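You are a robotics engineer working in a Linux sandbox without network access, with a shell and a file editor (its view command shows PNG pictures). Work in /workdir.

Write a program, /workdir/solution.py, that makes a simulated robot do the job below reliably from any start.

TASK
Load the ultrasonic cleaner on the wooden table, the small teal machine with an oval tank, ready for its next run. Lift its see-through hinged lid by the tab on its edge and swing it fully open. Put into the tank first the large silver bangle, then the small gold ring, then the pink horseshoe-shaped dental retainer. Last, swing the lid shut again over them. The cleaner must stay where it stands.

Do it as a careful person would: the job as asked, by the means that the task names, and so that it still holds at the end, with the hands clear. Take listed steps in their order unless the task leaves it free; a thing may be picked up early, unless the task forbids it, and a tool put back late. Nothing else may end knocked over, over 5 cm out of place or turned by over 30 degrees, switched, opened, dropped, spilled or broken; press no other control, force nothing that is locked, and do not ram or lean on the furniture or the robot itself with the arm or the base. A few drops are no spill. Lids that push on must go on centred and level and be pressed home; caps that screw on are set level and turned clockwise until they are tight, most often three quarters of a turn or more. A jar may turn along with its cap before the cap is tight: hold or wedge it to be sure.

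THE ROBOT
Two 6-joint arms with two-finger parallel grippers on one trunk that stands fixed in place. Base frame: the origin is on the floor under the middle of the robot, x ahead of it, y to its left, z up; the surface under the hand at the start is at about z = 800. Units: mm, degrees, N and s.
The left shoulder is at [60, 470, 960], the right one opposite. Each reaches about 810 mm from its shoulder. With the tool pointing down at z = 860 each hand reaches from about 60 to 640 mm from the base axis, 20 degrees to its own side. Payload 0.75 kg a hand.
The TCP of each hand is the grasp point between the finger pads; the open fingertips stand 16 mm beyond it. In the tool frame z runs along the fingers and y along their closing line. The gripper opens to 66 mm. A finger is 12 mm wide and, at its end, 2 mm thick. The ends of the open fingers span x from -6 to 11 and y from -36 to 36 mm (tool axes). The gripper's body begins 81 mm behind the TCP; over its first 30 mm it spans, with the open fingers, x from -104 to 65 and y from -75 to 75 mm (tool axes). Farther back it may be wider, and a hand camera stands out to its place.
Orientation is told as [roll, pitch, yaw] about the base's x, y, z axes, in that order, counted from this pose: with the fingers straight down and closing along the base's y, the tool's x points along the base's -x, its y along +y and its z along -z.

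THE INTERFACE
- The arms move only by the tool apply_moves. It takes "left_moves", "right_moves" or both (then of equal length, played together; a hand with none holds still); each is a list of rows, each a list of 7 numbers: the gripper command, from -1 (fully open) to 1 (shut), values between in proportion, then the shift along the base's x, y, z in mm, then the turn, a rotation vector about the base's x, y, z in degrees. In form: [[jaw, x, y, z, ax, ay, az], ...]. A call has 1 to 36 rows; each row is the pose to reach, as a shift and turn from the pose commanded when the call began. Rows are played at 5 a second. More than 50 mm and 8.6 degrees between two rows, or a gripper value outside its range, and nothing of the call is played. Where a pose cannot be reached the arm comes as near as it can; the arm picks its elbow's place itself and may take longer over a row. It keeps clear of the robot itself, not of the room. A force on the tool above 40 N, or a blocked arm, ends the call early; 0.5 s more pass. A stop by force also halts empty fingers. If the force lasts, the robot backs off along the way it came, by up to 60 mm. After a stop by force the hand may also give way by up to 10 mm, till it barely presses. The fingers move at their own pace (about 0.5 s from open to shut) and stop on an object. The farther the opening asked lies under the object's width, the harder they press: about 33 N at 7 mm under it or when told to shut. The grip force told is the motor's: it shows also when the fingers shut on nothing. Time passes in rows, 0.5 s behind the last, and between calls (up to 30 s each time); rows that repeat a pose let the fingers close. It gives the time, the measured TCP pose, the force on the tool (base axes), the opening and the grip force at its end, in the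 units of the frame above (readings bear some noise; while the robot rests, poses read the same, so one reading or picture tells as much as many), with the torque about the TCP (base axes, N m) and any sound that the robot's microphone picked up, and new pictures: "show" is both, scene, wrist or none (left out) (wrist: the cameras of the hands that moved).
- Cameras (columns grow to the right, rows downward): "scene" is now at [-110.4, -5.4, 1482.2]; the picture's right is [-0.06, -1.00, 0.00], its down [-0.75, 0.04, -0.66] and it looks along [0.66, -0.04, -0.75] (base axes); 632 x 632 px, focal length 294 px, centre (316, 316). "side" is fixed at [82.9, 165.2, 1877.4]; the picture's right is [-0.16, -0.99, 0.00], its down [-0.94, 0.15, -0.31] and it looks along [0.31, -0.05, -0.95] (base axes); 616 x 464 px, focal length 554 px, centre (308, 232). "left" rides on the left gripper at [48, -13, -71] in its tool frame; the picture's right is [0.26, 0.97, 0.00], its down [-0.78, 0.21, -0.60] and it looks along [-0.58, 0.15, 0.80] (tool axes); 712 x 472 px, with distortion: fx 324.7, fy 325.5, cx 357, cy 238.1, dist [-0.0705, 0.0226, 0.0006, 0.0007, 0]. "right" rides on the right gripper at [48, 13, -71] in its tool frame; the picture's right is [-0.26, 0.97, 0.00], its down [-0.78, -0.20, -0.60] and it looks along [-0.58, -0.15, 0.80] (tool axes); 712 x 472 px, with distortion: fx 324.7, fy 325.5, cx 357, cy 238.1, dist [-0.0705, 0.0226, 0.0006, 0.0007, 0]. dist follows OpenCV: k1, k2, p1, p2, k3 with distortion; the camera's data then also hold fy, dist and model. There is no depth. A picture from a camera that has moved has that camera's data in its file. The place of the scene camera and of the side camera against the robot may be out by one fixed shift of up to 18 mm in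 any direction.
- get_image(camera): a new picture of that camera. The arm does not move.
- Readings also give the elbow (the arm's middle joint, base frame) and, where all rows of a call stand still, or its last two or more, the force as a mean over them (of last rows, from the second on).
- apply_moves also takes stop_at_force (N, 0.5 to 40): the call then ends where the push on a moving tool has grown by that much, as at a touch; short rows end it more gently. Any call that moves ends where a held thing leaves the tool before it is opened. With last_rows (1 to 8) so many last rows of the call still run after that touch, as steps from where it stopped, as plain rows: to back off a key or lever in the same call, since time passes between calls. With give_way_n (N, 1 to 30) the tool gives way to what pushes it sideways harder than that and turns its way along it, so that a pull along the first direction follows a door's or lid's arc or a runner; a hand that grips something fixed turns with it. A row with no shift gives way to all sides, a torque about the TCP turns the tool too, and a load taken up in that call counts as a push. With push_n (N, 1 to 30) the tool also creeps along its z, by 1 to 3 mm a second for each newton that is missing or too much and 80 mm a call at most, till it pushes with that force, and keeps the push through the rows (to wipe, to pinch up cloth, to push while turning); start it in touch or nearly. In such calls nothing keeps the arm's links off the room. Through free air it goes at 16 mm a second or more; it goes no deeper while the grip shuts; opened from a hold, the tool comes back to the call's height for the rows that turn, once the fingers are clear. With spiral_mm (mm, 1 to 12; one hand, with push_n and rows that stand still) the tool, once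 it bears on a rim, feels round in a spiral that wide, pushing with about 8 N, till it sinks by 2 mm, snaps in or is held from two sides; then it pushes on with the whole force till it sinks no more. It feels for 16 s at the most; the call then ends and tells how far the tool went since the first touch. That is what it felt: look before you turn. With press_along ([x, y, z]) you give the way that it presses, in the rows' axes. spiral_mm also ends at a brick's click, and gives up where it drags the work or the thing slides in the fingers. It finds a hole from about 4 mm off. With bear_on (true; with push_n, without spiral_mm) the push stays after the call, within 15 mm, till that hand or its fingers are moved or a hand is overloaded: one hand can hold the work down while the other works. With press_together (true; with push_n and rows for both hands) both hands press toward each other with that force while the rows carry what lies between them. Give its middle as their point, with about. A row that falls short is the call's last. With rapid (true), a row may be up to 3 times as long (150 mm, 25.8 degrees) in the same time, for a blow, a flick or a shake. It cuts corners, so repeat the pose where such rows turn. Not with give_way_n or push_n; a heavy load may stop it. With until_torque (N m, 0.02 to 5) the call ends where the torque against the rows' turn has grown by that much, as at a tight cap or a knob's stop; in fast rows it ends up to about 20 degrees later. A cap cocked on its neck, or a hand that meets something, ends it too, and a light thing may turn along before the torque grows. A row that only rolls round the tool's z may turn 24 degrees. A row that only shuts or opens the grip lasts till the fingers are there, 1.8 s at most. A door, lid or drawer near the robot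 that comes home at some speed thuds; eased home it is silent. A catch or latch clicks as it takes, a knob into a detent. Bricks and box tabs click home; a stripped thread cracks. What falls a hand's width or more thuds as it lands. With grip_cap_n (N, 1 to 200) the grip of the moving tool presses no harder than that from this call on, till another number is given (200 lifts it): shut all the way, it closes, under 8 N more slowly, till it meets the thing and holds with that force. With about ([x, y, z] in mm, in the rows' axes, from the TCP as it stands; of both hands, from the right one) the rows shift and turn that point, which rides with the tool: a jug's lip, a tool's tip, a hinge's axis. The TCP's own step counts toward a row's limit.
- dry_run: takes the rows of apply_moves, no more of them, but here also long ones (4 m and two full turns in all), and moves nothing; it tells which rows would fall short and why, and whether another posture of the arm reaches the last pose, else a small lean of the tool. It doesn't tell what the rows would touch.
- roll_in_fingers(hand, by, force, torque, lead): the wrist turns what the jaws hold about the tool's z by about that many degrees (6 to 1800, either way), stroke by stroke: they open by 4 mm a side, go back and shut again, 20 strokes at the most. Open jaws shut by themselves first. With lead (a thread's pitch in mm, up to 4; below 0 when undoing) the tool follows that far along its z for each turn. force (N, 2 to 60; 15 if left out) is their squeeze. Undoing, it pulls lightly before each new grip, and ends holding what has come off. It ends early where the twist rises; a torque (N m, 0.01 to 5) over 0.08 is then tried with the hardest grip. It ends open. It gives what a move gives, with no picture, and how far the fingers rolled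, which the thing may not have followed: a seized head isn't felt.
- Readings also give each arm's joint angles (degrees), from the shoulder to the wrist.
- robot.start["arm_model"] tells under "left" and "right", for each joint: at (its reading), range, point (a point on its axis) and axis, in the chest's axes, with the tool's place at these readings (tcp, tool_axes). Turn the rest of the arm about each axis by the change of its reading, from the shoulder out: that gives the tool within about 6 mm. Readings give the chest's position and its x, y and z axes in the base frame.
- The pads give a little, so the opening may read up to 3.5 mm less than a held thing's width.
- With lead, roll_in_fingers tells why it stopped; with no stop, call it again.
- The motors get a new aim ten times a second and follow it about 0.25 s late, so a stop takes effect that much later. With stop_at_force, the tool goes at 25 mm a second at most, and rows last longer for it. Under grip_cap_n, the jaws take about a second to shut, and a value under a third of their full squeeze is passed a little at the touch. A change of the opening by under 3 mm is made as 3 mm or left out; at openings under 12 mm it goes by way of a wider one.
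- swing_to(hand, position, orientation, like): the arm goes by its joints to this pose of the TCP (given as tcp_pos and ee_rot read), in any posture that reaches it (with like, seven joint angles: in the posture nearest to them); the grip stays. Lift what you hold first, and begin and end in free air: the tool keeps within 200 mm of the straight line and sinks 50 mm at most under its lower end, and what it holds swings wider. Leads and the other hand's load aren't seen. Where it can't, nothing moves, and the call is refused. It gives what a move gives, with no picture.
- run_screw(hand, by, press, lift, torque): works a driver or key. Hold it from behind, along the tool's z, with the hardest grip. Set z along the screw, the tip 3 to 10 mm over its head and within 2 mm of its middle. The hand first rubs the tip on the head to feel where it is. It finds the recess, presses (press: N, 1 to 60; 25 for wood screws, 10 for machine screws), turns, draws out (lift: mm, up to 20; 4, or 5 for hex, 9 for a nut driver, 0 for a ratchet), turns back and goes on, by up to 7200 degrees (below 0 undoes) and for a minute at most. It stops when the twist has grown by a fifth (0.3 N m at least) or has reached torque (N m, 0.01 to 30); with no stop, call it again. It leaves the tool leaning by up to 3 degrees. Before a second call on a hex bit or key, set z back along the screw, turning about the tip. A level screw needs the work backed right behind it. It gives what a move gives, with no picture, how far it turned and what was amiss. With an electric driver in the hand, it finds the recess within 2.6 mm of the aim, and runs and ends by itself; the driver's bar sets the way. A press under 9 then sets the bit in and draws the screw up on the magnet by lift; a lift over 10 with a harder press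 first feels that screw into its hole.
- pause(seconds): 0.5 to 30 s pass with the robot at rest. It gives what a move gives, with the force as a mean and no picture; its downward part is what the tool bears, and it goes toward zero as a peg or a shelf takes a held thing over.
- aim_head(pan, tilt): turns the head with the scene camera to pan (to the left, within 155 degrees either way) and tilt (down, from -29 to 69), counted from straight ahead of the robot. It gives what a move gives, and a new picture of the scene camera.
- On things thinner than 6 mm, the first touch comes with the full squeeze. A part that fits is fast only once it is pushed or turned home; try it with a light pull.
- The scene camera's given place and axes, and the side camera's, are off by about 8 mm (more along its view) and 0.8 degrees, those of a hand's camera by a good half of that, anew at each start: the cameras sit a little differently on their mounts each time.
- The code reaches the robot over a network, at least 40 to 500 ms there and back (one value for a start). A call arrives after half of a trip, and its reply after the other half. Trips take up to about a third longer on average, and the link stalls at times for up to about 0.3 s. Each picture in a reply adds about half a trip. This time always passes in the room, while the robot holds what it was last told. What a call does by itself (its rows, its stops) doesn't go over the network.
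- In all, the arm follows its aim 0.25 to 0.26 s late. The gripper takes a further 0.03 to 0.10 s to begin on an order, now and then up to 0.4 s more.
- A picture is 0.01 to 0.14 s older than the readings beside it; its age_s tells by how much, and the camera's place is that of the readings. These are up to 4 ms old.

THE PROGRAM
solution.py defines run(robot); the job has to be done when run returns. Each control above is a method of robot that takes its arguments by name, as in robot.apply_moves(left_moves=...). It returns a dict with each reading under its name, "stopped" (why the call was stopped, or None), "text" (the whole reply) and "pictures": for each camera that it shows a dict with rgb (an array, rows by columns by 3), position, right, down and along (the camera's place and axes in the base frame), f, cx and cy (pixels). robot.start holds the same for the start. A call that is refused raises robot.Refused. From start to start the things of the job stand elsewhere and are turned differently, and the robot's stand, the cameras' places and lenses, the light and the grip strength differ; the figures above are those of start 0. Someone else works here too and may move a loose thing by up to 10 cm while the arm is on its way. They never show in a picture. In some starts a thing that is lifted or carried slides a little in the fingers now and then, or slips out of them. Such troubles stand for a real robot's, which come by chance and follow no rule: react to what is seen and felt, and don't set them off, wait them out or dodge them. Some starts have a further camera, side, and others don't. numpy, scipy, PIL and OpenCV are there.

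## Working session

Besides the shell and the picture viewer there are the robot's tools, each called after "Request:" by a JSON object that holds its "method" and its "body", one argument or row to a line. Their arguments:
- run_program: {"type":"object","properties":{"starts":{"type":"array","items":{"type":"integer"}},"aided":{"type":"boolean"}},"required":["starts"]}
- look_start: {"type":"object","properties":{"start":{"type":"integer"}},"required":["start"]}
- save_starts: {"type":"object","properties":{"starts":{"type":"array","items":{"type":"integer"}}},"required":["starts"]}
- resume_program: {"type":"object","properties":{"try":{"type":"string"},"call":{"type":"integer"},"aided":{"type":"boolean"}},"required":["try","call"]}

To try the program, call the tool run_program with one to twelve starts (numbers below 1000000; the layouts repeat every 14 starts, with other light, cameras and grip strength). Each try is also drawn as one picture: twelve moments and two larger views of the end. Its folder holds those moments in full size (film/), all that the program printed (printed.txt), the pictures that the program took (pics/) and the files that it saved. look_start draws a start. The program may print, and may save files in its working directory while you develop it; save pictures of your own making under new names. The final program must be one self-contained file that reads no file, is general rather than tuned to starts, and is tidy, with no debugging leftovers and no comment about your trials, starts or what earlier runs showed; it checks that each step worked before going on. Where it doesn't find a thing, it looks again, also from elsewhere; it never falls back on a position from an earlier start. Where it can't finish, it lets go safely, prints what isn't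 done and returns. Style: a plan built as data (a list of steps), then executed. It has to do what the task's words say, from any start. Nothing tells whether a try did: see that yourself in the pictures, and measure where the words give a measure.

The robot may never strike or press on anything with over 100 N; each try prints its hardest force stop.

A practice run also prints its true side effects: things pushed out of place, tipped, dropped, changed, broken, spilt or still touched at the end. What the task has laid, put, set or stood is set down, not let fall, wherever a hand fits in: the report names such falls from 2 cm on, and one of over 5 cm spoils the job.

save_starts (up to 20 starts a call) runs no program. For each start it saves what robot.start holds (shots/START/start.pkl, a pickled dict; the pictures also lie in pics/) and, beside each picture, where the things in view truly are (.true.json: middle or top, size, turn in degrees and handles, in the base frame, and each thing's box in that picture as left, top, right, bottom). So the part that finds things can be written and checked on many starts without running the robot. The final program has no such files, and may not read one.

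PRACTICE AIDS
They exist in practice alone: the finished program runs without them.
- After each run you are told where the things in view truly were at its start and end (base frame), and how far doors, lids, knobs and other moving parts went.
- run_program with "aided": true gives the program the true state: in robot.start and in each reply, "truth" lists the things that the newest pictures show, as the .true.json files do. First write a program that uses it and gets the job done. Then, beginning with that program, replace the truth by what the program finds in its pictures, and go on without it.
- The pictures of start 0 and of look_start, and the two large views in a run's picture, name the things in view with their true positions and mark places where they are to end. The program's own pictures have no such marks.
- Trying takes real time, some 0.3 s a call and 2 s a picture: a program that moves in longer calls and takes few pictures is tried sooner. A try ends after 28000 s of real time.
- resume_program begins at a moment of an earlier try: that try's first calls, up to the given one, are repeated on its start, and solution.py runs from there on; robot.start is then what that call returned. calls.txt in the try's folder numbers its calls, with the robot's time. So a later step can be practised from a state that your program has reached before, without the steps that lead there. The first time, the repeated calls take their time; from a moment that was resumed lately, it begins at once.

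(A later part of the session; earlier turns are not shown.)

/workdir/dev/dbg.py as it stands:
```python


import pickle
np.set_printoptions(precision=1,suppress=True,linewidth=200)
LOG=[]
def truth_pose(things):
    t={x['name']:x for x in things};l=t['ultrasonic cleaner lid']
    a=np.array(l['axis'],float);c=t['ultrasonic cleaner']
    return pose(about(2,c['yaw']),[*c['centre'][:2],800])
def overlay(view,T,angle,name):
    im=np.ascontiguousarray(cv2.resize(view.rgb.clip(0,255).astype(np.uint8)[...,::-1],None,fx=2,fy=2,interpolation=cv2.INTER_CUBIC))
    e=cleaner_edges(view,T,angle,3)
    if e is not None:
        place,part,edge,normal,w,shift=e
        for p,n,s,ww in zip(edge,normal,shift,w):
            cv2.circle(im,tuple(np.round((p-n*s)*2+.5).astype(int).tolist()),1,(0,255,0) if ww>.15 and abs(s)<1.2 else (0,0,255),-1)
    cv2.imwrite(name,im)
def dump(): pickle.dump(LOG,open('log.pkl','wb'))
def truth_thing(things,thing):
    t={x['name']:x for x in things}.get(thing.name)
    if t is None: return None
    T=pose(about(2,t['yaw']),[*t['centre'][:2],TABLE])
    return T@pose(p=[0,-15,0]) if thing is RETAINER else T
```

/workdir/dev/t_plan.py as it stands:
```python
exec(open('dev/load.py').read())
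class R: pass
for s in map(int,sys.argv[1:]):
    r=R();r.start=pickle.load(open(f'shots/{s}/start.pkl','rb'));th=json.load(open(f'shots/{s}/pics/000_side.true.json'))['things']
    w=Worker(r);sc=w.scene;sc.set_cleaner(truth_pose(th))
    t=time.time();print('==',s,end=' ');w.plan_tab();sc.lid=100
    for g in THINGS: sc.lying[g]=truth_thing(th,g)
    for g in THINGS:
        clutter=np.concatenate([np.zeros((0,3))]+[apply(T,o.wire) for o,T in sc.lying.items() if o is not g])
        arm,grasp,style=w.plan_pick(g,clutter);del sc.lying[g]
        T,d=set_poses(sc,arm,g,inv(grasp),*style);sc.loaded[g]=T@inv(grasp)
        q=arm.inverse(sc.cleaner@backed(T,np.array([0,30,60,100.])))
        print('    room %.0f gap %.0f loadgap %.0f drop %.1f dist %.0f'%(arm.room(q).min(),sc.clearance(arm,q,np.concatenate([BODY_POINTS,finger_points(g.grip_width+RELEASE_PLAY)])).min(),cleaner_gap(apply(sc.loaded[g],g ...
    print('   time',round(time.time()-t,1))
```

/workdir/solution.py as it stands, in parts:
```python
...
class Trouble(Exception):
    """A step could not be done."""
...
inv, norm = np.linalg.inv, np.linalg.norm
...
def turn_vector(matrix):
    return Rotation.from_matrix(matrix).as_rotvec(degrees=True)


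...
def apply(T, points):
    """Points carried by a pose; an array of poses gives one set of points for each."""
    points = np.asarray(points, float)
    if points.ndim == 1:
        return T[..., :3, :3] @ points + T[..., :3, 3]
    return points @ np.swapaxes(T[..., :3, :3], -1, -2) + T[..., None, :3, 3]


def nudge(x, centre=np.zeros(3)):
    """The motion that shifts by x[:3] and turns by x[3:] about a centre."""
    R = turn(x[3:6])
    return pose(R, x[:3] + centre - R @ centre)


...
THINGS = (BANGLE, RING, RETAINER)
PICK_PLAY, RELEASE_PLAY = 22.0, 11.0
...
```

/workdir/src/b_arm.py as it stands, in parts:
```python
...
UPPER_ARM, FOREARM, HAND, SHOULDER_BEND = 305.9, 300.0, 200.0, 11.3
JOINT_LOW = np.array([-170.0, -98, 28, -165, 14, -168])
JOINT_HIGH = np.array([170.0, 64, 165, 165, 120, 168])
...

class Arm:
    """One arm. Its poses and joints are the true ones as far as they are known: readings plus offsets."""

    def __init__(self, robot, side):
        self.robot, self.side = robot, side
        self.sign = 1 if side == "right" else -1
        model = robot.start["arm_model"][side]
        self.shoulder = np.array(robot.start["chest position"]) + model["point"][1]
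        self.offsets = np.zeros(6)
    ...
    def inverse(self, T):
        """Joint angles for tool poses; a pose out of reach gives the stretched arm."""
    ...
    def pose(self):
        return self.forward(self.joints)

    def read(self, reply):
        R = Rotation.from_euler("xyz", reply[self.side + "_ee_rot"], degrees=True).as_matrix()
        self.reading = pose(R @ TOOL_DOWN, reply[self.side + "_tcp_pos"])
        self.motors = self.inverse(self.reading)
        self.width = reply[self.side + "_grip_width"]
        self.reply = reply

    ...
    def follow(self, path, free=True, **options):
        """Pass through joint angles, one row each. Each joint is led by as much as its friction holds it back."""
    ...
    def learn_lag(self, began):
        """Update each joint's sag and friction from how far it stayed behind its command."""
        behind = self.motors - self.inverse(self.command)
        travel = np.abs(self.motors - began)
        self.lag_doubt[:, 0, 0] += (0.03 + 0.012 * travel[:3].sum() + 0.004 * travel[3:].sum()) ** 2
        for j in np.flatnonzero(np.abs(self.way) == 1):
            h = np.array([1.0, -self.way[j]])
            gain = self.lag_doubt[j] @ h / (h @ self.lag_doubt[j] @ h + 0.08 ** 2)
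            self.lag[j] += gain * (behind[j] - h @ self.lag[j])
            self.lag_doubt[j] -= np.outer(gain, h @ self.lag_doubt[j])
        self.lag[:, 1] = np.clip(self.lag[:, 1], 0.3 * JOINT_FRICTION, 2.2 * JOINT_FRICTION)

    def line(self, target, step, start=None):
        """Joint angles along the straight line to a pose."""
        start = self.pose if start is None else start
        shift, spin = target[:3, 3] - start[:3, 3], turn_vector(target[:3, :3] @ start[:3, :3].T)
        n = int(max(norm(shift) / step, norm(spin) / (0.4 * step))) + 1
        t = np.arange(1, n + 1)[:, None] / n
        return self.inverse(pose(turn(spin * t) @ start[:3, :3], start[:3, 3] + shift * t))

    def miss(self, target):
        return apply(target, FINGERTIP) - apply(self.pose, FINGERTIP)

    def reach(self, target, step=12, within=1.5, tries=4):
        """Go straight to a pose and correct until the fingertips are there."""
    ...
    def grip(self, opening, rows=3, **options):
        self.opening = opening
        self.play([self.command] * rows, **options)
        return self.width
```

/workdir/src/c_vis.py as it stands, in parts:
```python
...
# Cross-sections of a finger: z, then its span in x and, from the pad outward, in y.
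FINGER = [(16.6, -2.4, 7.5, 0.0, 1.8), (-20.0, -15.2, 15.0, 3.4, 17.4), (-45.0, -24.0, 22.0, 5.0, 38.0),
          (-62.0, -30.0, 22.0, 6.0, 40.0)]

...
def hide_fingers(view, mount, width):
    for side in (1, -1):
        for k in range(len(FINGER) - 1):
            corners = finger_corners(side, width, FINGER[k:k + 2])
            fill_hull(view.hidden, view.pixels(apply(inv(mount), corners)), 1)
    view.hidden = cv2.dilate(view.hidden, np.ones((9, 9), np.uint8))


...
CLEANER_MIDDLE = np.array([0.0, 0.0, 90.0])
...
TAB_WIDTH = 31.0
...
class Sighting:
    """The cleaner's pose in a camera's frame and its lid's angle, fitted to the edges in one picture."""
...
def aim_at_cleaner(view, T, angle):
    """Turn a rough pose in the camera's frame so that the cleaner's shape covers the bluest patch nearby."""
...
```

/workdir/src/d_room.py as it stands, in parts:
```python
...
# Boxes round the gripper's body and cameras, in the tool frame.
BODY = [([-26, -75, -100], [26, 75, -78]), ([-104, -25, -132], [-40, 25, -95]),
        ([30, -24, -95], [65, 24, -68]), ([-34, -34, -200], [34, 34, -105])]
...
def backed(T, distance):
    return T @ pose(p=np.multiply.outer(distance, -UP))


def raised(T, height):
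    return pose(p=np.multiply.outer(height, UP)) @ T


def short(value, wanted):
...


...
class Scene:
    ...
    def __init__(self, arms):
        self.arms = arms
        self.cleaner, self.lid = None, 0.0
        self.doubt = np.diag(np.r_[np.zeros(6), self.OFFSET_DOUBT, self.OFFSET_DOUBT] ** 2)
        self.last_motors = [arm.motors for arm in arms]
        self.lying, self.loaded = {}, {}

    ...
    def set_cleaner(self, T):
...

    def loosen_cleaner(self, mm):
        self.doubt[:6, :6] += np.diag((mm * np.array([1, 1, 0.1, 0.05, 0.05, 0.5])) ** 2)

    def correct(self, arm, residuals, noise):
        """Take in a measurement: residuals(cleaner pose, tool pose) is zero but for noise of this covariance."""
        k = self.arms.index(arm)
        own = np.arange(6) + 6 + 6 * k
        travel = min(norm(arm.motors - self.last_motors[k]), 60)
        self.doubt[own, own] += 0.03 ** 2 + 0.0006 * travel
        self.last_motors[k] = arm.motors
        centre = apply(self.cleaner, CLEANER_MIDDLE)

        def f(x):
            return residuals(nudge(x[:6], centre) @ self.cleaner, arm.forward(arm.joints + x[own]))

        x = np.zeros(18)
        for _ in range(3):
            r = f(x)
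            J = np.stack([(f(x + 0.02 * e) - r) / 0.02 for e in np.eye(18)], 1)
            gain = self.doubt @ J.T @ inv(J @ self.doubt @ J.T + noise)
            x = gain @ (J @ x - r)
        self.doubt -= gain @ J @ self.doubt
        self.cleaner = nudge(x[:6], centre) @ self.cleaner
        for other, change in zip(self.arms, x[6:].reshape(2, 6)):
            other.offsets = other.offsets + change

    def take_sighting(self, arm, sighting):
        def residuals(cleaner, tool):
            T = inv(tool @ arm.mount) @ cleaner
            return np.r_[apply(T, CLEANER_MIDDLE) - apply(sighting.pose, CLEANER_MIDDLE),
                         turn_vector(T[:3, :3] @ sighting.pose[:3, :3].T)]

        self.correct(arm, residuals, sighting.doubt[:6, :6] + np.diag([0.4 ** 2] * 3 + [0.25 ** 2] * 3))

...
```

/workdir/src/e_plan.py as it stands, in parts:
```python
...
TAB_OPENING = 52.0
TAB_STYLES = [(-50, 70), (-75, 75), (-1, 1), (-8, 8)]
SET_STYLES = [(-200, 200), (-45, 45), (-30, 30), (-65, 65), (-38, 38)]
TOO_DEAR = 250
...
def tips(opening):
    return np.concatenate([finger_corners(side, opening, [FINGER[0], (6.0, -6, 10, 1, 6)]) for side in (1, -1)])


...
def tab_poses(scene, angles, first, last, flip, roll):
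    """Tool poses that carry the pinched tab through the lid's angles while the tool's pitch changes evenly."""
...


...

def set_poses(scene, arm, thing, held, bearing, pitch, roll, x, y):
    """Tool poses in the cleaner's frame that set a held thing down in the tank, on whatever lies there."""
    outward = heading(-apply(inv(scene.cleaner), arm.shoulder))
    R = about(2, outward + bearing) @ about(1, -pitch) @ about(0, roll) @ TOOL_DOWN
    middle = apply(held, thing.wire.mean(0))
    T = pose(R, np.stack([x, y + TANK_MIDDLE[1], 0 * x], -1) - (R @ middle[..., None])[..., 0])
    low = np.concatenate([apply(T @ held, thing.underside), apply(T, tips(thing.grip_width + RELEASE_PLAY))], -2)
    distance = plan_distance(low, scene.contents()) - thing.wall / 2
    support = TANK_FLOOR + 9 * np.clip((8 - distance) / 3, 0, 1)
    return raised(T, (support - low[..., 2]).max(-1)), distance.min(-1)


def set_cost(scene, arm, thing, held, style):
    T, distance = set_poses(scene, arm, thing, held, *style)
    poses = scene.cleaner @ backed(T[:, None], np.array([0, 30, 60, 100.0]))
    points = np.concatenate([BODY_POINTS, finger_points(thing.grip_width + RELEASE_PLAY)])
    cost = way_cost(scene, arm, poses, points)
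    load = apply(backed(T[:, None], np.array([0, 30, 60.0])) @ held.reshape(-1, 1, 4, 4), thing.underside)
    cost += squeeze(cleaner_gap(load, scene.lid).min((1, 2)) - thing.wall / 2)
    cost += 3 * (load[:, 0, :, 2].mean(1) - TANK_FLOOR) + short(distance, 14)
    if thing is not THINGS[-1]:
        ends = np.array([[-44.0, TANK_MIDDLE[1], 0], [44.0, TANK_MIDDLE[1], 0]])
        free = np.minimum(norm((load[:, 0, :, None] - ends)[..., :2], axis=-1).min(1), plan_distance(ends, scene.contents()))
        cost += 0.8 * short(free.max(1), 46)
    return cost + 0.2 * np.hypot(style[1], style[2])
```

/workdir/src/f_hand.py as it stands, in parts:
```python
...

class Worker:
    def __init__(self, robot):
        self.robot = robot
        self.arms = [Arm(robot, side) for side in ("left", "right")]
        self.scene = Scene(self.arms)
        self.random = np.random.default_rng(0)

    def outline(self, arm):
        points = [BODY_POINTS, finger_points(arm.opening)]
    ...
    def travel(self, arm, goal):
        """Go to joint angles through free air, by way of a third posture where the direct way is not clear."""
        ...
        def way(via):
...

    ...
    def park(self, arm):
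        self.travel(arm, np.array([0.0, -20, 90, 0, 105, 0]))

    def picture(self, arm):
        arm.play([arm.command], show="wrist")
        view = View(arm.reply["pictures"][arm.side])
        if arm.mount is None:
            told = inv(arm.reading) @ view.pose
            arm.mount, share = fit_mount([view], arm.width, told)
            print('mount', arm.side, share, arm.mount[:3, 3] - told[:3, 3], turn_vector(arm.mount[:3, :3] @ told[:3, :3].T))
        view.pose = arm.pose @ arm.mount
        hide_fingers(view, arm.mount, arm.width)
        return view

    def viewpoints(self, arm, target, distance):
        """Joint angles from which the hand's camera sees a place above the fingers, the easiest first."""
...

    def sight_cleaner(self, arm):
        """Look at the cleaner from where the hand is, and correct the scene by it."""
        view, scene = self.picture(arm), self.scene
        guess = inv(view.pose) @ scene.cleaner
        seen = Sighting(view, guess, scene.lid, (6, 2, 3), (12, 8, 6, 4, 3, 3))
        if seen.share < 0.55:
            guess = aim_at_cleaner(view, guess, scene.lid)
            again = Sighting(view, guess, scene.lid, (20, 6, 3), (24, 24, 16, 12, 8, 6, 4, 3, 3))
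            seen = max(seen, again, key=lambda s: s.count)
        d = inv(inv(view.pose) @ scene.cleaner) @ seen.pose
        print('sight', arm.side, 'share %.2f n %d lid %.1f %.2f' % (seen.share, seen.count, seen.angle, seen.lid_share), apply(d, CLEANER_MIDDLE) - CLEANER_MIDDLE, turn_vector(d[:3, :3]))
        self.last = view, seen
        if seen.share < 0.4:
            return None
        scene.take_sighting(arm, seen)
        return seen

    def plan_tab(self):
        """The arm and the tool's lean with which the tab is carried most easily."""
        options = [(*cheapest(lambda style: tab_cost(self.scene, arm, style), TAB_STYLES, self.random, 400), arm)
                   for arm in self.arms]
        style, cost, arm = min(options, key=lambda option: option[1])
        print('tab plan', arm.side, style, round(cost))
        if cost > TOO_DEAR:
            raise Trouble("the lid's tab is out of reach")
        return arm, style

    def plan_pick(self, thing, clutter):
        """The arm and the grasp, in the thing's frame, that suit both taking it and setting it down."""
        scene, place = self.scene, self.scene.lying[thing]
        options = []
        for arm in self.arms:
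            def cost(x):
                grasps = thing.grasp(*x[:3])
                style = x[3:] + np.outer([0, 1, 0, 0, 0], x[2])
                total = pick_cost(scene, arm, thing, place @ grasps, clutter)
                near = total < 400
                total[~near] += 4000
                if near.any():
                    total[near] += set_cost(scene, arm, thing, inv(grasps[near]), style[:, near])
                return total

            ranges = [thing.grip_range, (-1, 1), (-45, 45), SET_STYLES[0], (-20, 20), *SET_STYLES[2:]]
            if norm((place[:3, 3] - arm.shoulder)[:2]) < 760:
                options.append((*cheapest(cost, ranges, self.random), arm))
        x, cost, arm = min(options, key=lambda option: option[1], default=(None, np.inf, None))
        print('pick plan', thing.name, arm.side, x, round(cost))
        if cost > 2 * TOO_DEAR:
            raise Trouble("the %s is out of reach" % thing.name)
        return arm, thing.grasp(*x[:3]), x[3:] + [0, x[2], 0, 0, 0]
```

View /workdir/v/body2.png

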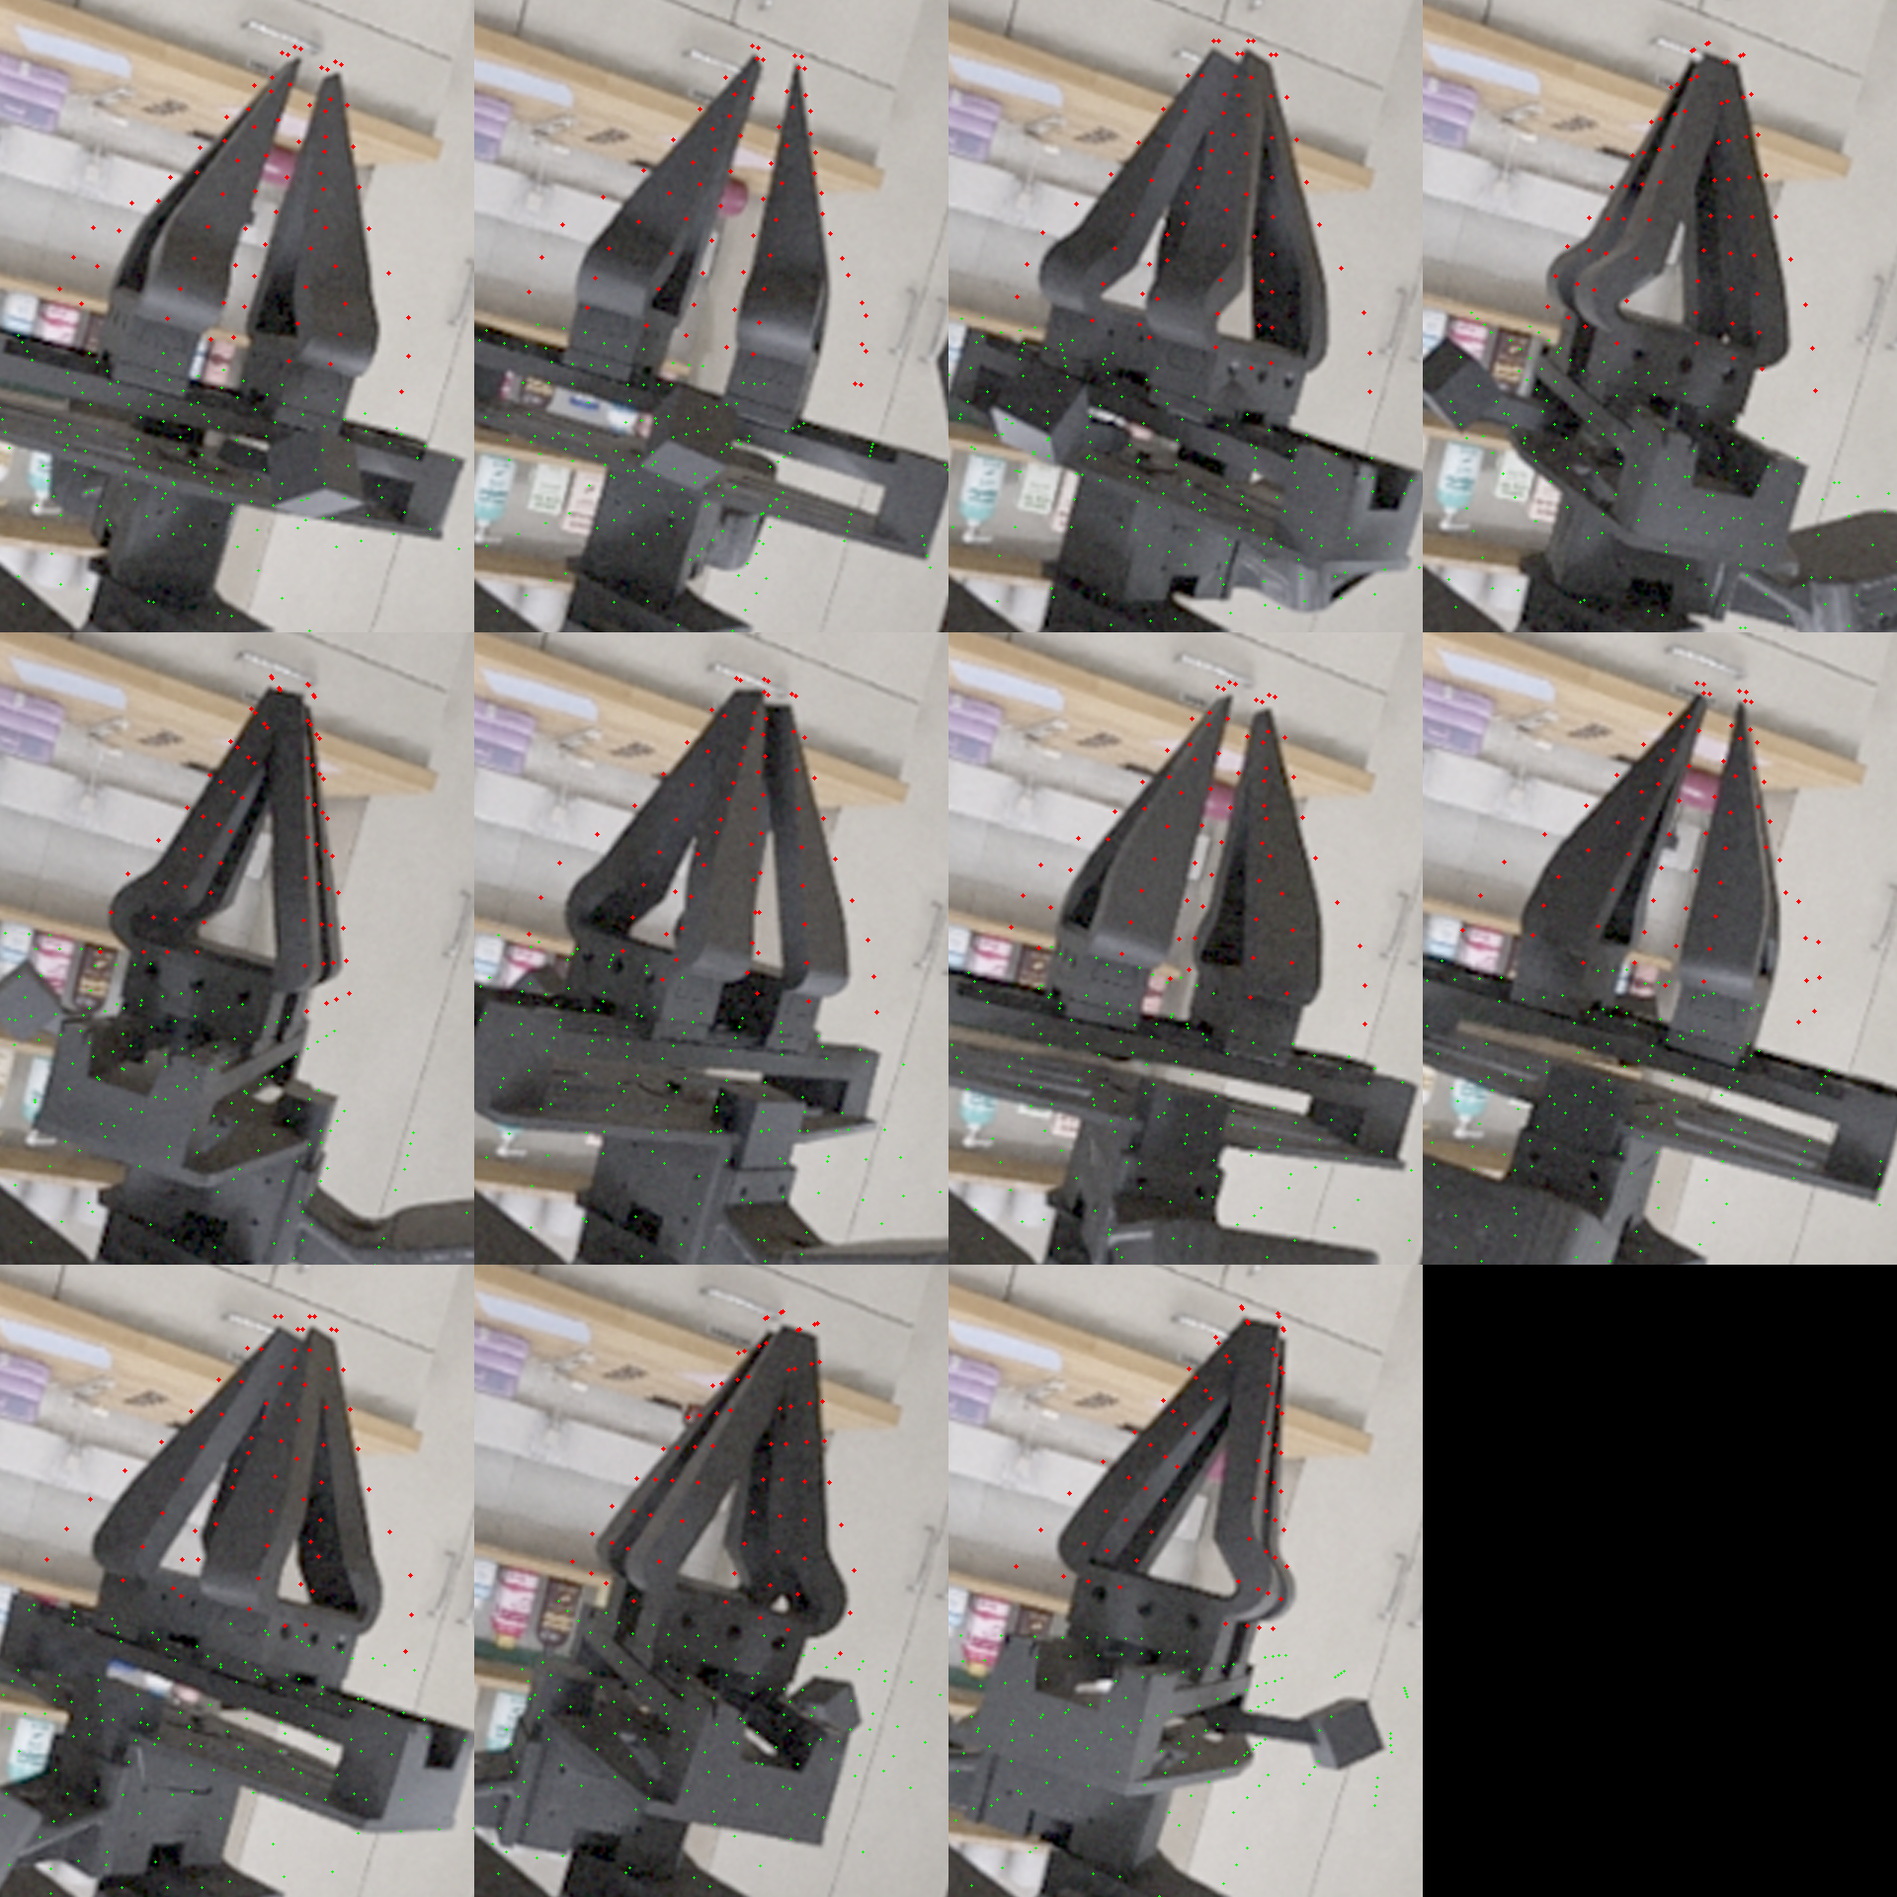

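```bash
cd /workdir; python3 - <<'E'
def sub(f,*pairs):
    s=open(f).read()
    for a,b in zip(pairs[::2],pairs[1::2]):
        assert a in s,(f,a)
        s=s.replace(a,b)
    open(f,'w').write(s)
sub('src/c_vis.py','''(-45.0, -24.0, 22.0, 5.0, 38.0),
          (-62.0, -30.0, 22.0, 6.0, 40.0)]''','''(-40.0, -23.0, 22.0, 4.0, 25.0),
          (-51.0, -28.0, 28.0, 5.0, 27.0), (-70.0, -28.0, 22.0, 5.0, 27.0)]''',
"np.ones((9, 9), np.uint8))","np.ones((11, 11), np.uint8))")
sub('src/b_arm.py',"-98, 28,","-98, 22,",
'''        behind = self.motors - self.inverse(self.command)
''','''        behind = self.motors - self.inverse(self.command)
        LAG.append((self.side, began, self.motors, self.inverse(self.command), self.way.copy(), self.lag.copy()))
''','''class Arm:''','''LAG = []


class Arm:''')
sub('src/d_room.py',"([-26, -75, -100], [26, 75, -78])","([-30, -75, -100], [30, 75, -78])",
"np.r_[np.zeros(6), self.OFFSET_DOUBT, self.OFFSET_DOUBT]","np.r_[np.zeros(6), 1, self.OFFSET_DOUBT, self.OFFSET_DOUBT]",
'''    def loosen_cleaner(self, mm):
        self.doubt[:6, :6] += np.diag((mm * np.array([1, 1, 0.1, 0.05, 0.05, 0.5])) ** 2)
''','''    def loosen(self, mm, lid=0):
        """Allow for the cleaner and its lid having been moved."""
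        self.doubt[:7, :7] += np.diag(np.r_[mm * np.array([1, 1, 0.1, 0.05, 0.05, 0.7]), lid] ** 2)
''',
"residuals(cleaner pose, tool pose) is zero but for noise of this covariance","residuals(cleaner's pose, lid's angle, tool's pose) is zero but for this noise",
"np.arange(6) + 6 + 6 * k","np.arange(6) + 7 + 6 * k",
"@ self.cleaner, arm.forward","@ self.cleaner, self.lid + x[6], arm.forward",
"np.zeros(18)","np.zeros(19)","np.eye(18)","np.eye(19)",
'''        self.cleaner = nudge(x[:6], centre) @ self.cleaner
''','''        self.cleaner, self.lid = nudge(x[:6], centre) @ self.cleaner, self.lid + x[6]
''',"x[6:].reshape","x[7:].reshape",
"def residuals(cleaner, tool):","def residuals(cleaner, lid, tool):",
"sighting.pose[:3, :3].T)]","sighting.pose[:3, :3].T), lid - sighting.angle]",
"sighting.doubt[:6, :6] + np.diag([0.4 ** 2] * 3 + [0.25 ** 2] * 3)","sighting.doubt + np.diag([0.4 ** 2] * 3 + [0.25 ** 2] * 4)")
sub('src/e_plan.py',"(-65, 65), (-38, 38)]","(-65, 65), (-38, 38), (0, 10)]",
"[FINGER[0], (6.0, -6, 10, 1, 6)]","[FINGER[0], (9.0, -5, 9, 1, 5)]",
"roll, x, y):","roll, x, y, height):",
"9 * np.clip((8 - distance) / 3, 0, 1)","9 * np.clip((5 - distance) / 2, 0, 1)",
"(support - low[..., 2]).max(-1))","(support - low[..., 2]).max(-1) + height)",
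"+ short(distance, 14)","+ 2 * short(distance, 12)")
s=open('src/f_hand.py').read()
a=s.index("    def sight_cleaner");b=s.index("    def plan_tab")
s=s[:a]+'''    def sight_cleaner(self, arm):
        """Look at the cleaner from where the hand is, and correct the scene by it."""
        view, scene = self.picture(arm), self.scene
        guess = inv(view.pose) @ scene.cleaner
        seen = Sighting(view, guess, scene.lid, (6, 2, 4), (12, 8, 6, 4, 3, 3))
        if seen.share < 0.55:
            guess = aim_at_cleaner(view, guess, scene.lid)
            again = Sighting(view, guess, scene.lid, (20, 6, 4), (24, 24, 16, 12, 8, 6, 4, 3, 3))
            seen = max(seen, again, key=lambda s: s.count)
        d = inv(inv(view.pose) @ scene.cleaner) @ seen.pose
        print('  sight', arm.side, 'share %.2f n %d lid %.1f %.2f' % (seen.share, seen.count, seen.angle, seen.lid_share), apply(d, CLEANER_MIDDLE) - CLEANER_MIDDLE, turn_vector(d[:3, :3]))
        if seen.share < 0.4:
            return None
        scene.take_sighting(arm, seen)
        return seen

'''+s[b:]
s=s.replace('''        hide_fingers(view, arm.mount, arm.width)
''','''        hide_fingers(view, arm.mount, arm.width)
        note(self, arm)
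''')
s=s.replace("x[3:] + np.outer([0, 1, 0, 0, 0], x[2])","x[3:] + np.outer([0, 1, 0, 0, 0, 0], x[2])").replace("[0, x[2], 0, 0, 0]","[0, x[2], 0, 0, 0, 0]")
s=s.replace('''        self.travel(arm, np.array([0.0, -20, 90, 0, 105, 0]))
''','''        if np.abs(arm.joints - PARKED).max() > 8:
            self.travel(arm, PARKED)

    def use(self, arm):
        """Make room for one arm by parking the other."""
        self.park(self.arms[1 - self.arms.index(arm)])
''').replace("class Worker:","PARKED = np.array([0.0, -20, 90, 0, 105, 0])\n\n\nclass Worker:")
s+='''
    def go(self, arm, target, step=10, within=1.5):
        if not arm.reach(target, step, within):
            raise Trouble("the %s hand did not get to its place" % arm.side)

    def swing_lid(self, goal):
        scene = self.scene
        arm, style = self.plan_tab()

        def at_tab(back=0):
            return backed(tab_poses(scene, np.array([scene.lid]), *style)[0], back)

        self.use(arm)
        arm.grip(TAB_OPENING)
        self.travel(arm, arm.inverse(at_tab(45)))
        self.sight_cleaner(arm)
        self.go(arm, at_tab(18), within=2.5)
        self.sight_cleaner(arm)
        self.go(arm, at_tab(), step=6, within=1.2)
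        width = arm.grip(0, rows=7, grip_cap_n=10)
        print('  tab', width, arm.miss(at_tab()))
        if abs(width - TAB_WIDTH) > 4:
            raise Trouble("the fingers did not close on the lid's tab")
        start = scene.lid
        for angles in np.array_split(np.linspace(start, goal, int(abs(goal - start) / 2) + 2)[1:], 4):
            arm.follow(arm.inverse(tab_poses(scene, angles, *style)), free=False)
            scene.lid = angles[-1]
            print('  swing', scene.lid, arm.width, arm.miss(at_tab()), arm.reply['stopped'], arm.reply.get('sound'))
        scene.loosen(2, lid=3)
        arm.grip(TAB_OPENING)
        arm.follow(arm.line(backed(arm.pose, 45), 8))
        self.sight_cleaner(arm)
        self.travel(arm, self.viewpoints(arm, apply(scene.cleaner, CLEANER_MIDDLE), 260)[0])
        self.sight_cleaner(arm)

    def touch_down(self, arm, grasp):
        """Lower the fingertips until the table stops them."""
        self.go(arm, raised(grasp, 4), step=6)
        for depth in np.arange(-1.0, 10, 2.5):
            arm.follow(arm.line(raised(grasp, -depth), 6), free=False)
            print('   touch', depth, arm.miss(raised(grasp, -depth)), arm.reply[arm.side + '_wrist_force'])
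            if arm.miss(raised(grasp, -depth))[2] < -2:
                return

    def pick(self, thing):
        scene = self.scene
        self.find(thing)
        clutter = np.concatenate([np.zeros((0, 3))] + [apply(T, o.wire) for o, T in scene.lying.items() if o is not thing])
        arm, grasp, style = self.plan_pick(thing, clutter)
        self.use(arm)
        arm.grip(thing.grip_width + PICK_PLAY)
        self.travel(arm, arm.inverse(backed(scene.lying[thing] @ grasp, 70)))
        self.look_at(arm, thing)
        self.go(arm, backed(scene.lying[thing] @ grasp, 25), within=2.5)
        self.look_at(arm, thing)
        self.touch_down(arm, scene.lying[thing] @ grasp)
        width = arm.grip(0, rows=7, grip_cap_n=18)
        del scene.lying[thing]
        arm.follow(arm.line(raised(arm.pose, 45), 8))
        print('  grip', width, arm.width, arm.reply['stopped'])
        self.picture(arm)
        arm.load = apply(inv(grasp), thing.underside)
        return arm, inv(grasp), style

    def load(self, thing):
        scene = self.scene
        arm, held, style = self.pick(thing)
        T = set_poses(scene, arm, thing, held, *style)[0]
        self.travel(arm, arm.inverse(backed(scene.cleaner @ T, 100)))
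        self.sight_cleaner(arm)
        self.go(arm, backed(scene.cleaner @ T, 60), within=2.5)
        self.sight_cleaner(arm)
        ok = arm.reach(raised(scene.cleaner @ T, 1), 7)
        print('  set', ok, arm.miss(scene.cleaner @ T), arm.width, apply(scene.cleaner @ T @ held, thing.wire.mean(0)))
        self.picture(arm)
        arm.grip(thing.grip_width + RELEASE_PLAY)
        arm.load = None
        scene.loaded[thing] = T @ held
        arm.follow(arm.line(backed(scene.cleaner @ T, 100), 8))
        self.sight_cleaner(arm)
'''
open('src/f_hand.py','w').write(s)
E
cat >> dev/dbg.py <<'E'
def note(w,arm):
    r=arm.reply
    LOG.append(dict(pictures={arm.side:r['pictures'][arm.side]},truth=r.get('truth'),hand=arm.side,mount=arm.mount,tool=arm.pose,C=w.scene.cleaner,lid=w.scene.lid,width=arm.width,time=r['time_s'],tag=TAG[0],loaded={t.name:T for t,T in w.scene.loaded.items()},lying={t.name:T for t,T in w.scene.lying.items()},held=arm.load,motors=arm.motors))
TAG=['']
def dump(): pickle.dump(LOG,open('log.pkl','wb'));pickle.dump(LAG,open('lag.pkl','wb'))
E
cat > dev/e5.py <<'E'
def look_at(self,arm,thing):
    TAG[0]='hover '+thing.name
    self.picture(arm);T=truth_thing(arm.reply['truth'],thing)
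    if T is not None:
        if norm((T-self.scene.lying[thing])[:2,3])>3: print('  MOVED',(T-self.scene.lying[thing])[:3,3])
        self.scene.lying[thing]=T
    TAG[0]=''
Worker.look_at=look_at
Worker.find=lambda self,thing:None
def run(robot):
    w=Worker(robot);sc=w.scene
    C0=truth_pose(robot.start['truth']);sc.set_cleaner(C0)
    for g in THINGS: sc.lying[g]=truth_thing(robot.start['truth'],g)
    try:
        for a in w.arms: w.park(a)
        for a in w.arms:
            w.use(a)
            qs=w.viewpoints(a,apply(sc.cleaner,CLEANER_MIDDLE),260)
            w.travel(a,qs[0]);w.sight_cleaner(a)
            q=w.viewpoints(a,apply(sc.cleaner,CLEANER_MIDDLE),220)[:60]
            w.travel(a,q[np.argmax(norm(q-qs[0],axis=1))]);w.sight_cleaner(a)
            TAG[0]='survey'
            for p,o in(([560,-210*a.sign,800],66),([390,-210*a.sign,800],12)):
                a.grip(o);w.travel(a,w.viewpoints(a,np.array(p),320)[0]);w.picture(a)
            TAG[0]=''
        w.swing_lid(100)
        for g in THINGS: w.load(g)
        w.swing_lid(0)
        for a in w.arms: w.park(a)
    except Trouble as e: print('TROUBLE',e,[a.reply['stopped'] for a in w.arms])
    finally: dump()
E
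cat src/*.py dev/dbg.py dev/e5.py > solution.py;  export OMP_NUM_THREADS=1; (python3 dev/t_plan.py 0 1 3 6 > /tmp/p1.txt 2>&1 &  python3 dev/t_plan.py 7 8 9 11 > /tmp/p2.txt 2>&1; wait); cat /tmp/p1.txt /tmp/p2.txt
```

```text
== 0 tab plan right [28.1 39.7  0.4  0. ] 34
pick plan silver bangle right [ 293.6    1.     1.6 -158.4   -6.5   -2.5   31.7    2.7    0. ] 29
    room 9 gap 8 loadgap 14 drop 3.5 dist 998 [ 49.   48.   48.9   4.4  79.7 155.3]
pick plan gold ring right [320.    0.8  -0.1 200.   -8.6   5.   29.    8.9   0.5] 38
    room 10 gap 8 loadgap 31 drop 2.8 dist 3 [ 48.7  46.4  52.8  -1.4  70.8 158.2]
pick plan dental retainer left [ 83.   -0.8  -3.7 -29.6   2.2  13.6 -36.9   0.9   7.5] 60
    room 10 gap 10 loadgap 19 drop 13.0 dist 13 [ 57.3  47.6  48.5 -13.   79.4 -24.8]
   time 6.8
== 1 tab plan right [61.4 59.3 -0.6  0. ] 45
pick plan silver bangle right [294.2   0.4  -8.7 149.9  -0.7  -9.3  31.    5.2   0.6] 36
    room 10 gap 14 loadgap 13 drop 5.2 dist 998 [  42.6   53.2   38.9    4.    75.4 -153.5]
pick plan gold ring right [180.5  -0.5 -13.9 157.9   0.6   4.2  27.1   8.7   0.6] 51
    room 11 gap 6 loadgap 32 drop 1.9 dist 3 [  44.6   52.6   41.6   -9.1   75.1 -156.1]
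pick plan dental retainer left [ 99.8  -0.3   8.3 -74.1  -3.8  26.2 -30.7  12.7   2.8] 70
    room 9 gap 8 loadgap 15 drop 13.3 dist 13 [ 45.8  54.7  37.6  -1.9  61.2 -75.8]
   time 9.8
== 3 tab plan left [28.6 58.3  0.2  0. ] 44
pick plan silver bangle right [178.8   0.4  -7.  103.5   3.4 -18.   28.4  -4.5   0.2] 55
    room 8 gap 12 loadgap 14 drop 9.2 dist 998 [  47.8   56.    32.9    0.8   72.8 -103.9]
pick plan gold ring right [321.7  -0.6   4.3 109.6  -9.7 -14.8  16.5 -12.5   0.8] 63
    room 10 gap 7 loadgap 30 drop 8.3 dist 2 [  47.9   53.8   38.5   -0.2   71.9 -109.9]
pick plan dental retainer left [ 78.9   0.3 -13.4 122.    8.3 -30.  -21.9  16.3   2.6] 64
    room 8 gap 9 loadgap 17 drop 11.4 dist 12 [ 48.2  55.5  37.6 -14.5  59.8 129.7]
   time 8.3
== 6 tab plan left [-26.2 -75.    0.6   0. ] 17
pick plan silver bangle right [ 141.7    0.9  -22.5 -156.2   -6.7    8.4   22.6    3.5    8.3] 91
    room 3 gap 8 loadgap 17 drop 13.5 dist 998 [ 50.7  60.6  28.9   3.6  60.5 158.2]
pick plan gold ring right [170.5   0.2   8.6  38.6  15.6 -26.2  24.5   4.3   2.1] 97
    room 3 gap 6 loadgap 38 drop 10.7 dist 5 [ 51.9  61.5  28.6  -9.4  56.  -28.1]
pick plan dental retainer left [117.2  -0.2  18.3 -49.4 -13.5  14.    4.4 -20.5   0.9] 92
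    room 13 gap 13 loadgap 16 drop 10.5 dist -3 [ 44.9  50.5  43.   -6.1  72.9 -46.5]
   time 5.4
== 7 tab plan left [36.1 39.7  0.7  0. ] 34
pick plan silver bangle right [234.3   0.9  -3.4 106.3  -5.2 -16.   33.3   2.7   3. ] 57
    room 8 gap 14 loadgap 15 drop 11.4 dist 998 [  54.6   56.4   31.9   -4.1   74.  -105.6]
pick plan gold ring right [133.5  -0.6  16.  -64.5   9.1  10.7   5.8   1.1   0.7] 81
    room 10 gap 8 loadgap 42 drop 10.8 dist 1 [ 57.8  54.2  39.8 -20.5  67.5  71.6]
pick plan dental retainer left [ 56.1   1.    5.6 147.4 -13.   -4.8 -27.9  -3.2   2.7] 41
    room 13 gap 8 loadgap 27 drop 7.4 dist 12 [ 42.7  49.2  45.8   0.5  76.2 144.1]
   time 6.1
== 8 tab plan left [-33.9 -74.8  -0.4   0. ] 22
pick plan silver bangle right [ 34.1  -0.9  -5.7 -70.5   5.7  23.6 -22.1  -8.3   1.6] 72
    room 12 gap 9 loadgap 12 drop 13.5 dist 998 [45.9 52.1 40.3  9.7 65.9 65.2]
pick plan gold ring right [ 20.3   0.3  -5.8 -84.   -0.5  18.8  -9.2 -13.5   7. ] 84
    room 11 gap 8 loadgap 29 drop 13.6 dist 1 [45.3 53.1 39.7  9.5 69.8 79.6]
pick plan dental retainer left [125.    0.3 -10.8  80.7  11.6 -10.   34.1  -1.1   9. ] 88
    room 12 gap 8 loadgap 14 drop 15.6 dist 4 [44.1 48.7 44.9  1.3 76.4 78. ]
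   time 6.0
== 9 tab plan left [  3.8 -75.   -0.1   0.1] 7
pick plan silver bangle right [ 170.3    0.7  -23.8 -155.5   -0.7    7.2   29.6    6.1    5. ] 67
    room 6 gap 8 loadgap 12 drop 9.4 dist 998 [ 59.6  58.2  32.6   3.6  63.9 156.2]
pick plan gold ring right [ 185.1   -0.4  -25.3 -150.6    2.5   18.2   32.1    9.8    2.9] 75
    room 3 gap 9 loadgap 29 drop 8.1 dist 5 [ 60.1  60.7  28.6  -6.1  62.6 156.2]
pick plan dental retainer left [ 59.4   0.5 -21.7 -72.9   5.3  -7.8 -25.    2.2   8.8] 59
    room 14 gap 12 loadgap 24 drop 11.5 dist 12 [ 54.8  34.6  73.5 -11.7  85.8 -63.1]
   time 7.3
== 11 tab plan left [-17.4 -75.    0.5   0. ] 13
pick plan silver bangle right [171.    0.5  18.5  58.9  -0.  -12.6 -30.6   5.8   4.1] 64
    room 10 gap 8 loadgap 13 drop 10.1 dist 998 [ 48.5  53.9  37.9  10.7  68.5 -62.5]
pick plan gold ring right [ 102.8   -0.4   -0.1 -107.8   -6.6   16.1  -14.5  -11.4    0.9] 72
    room 8 gap 8 loadgap 31 drop 11.5 dist 1 [ 51.2  55.6  34.9   1.6  72.2 107.8]
pick plan dental retainer left [ 40.    0.    4.9  60.8  -0.1  -5.5  44.1 -16.3   4.9] 52
    room 18 gap 7 loadgap 13 drop 7.8 dist 12 [43.7 45.5 52.7 -1.2 74.6 58.7]
   time 7.2
```

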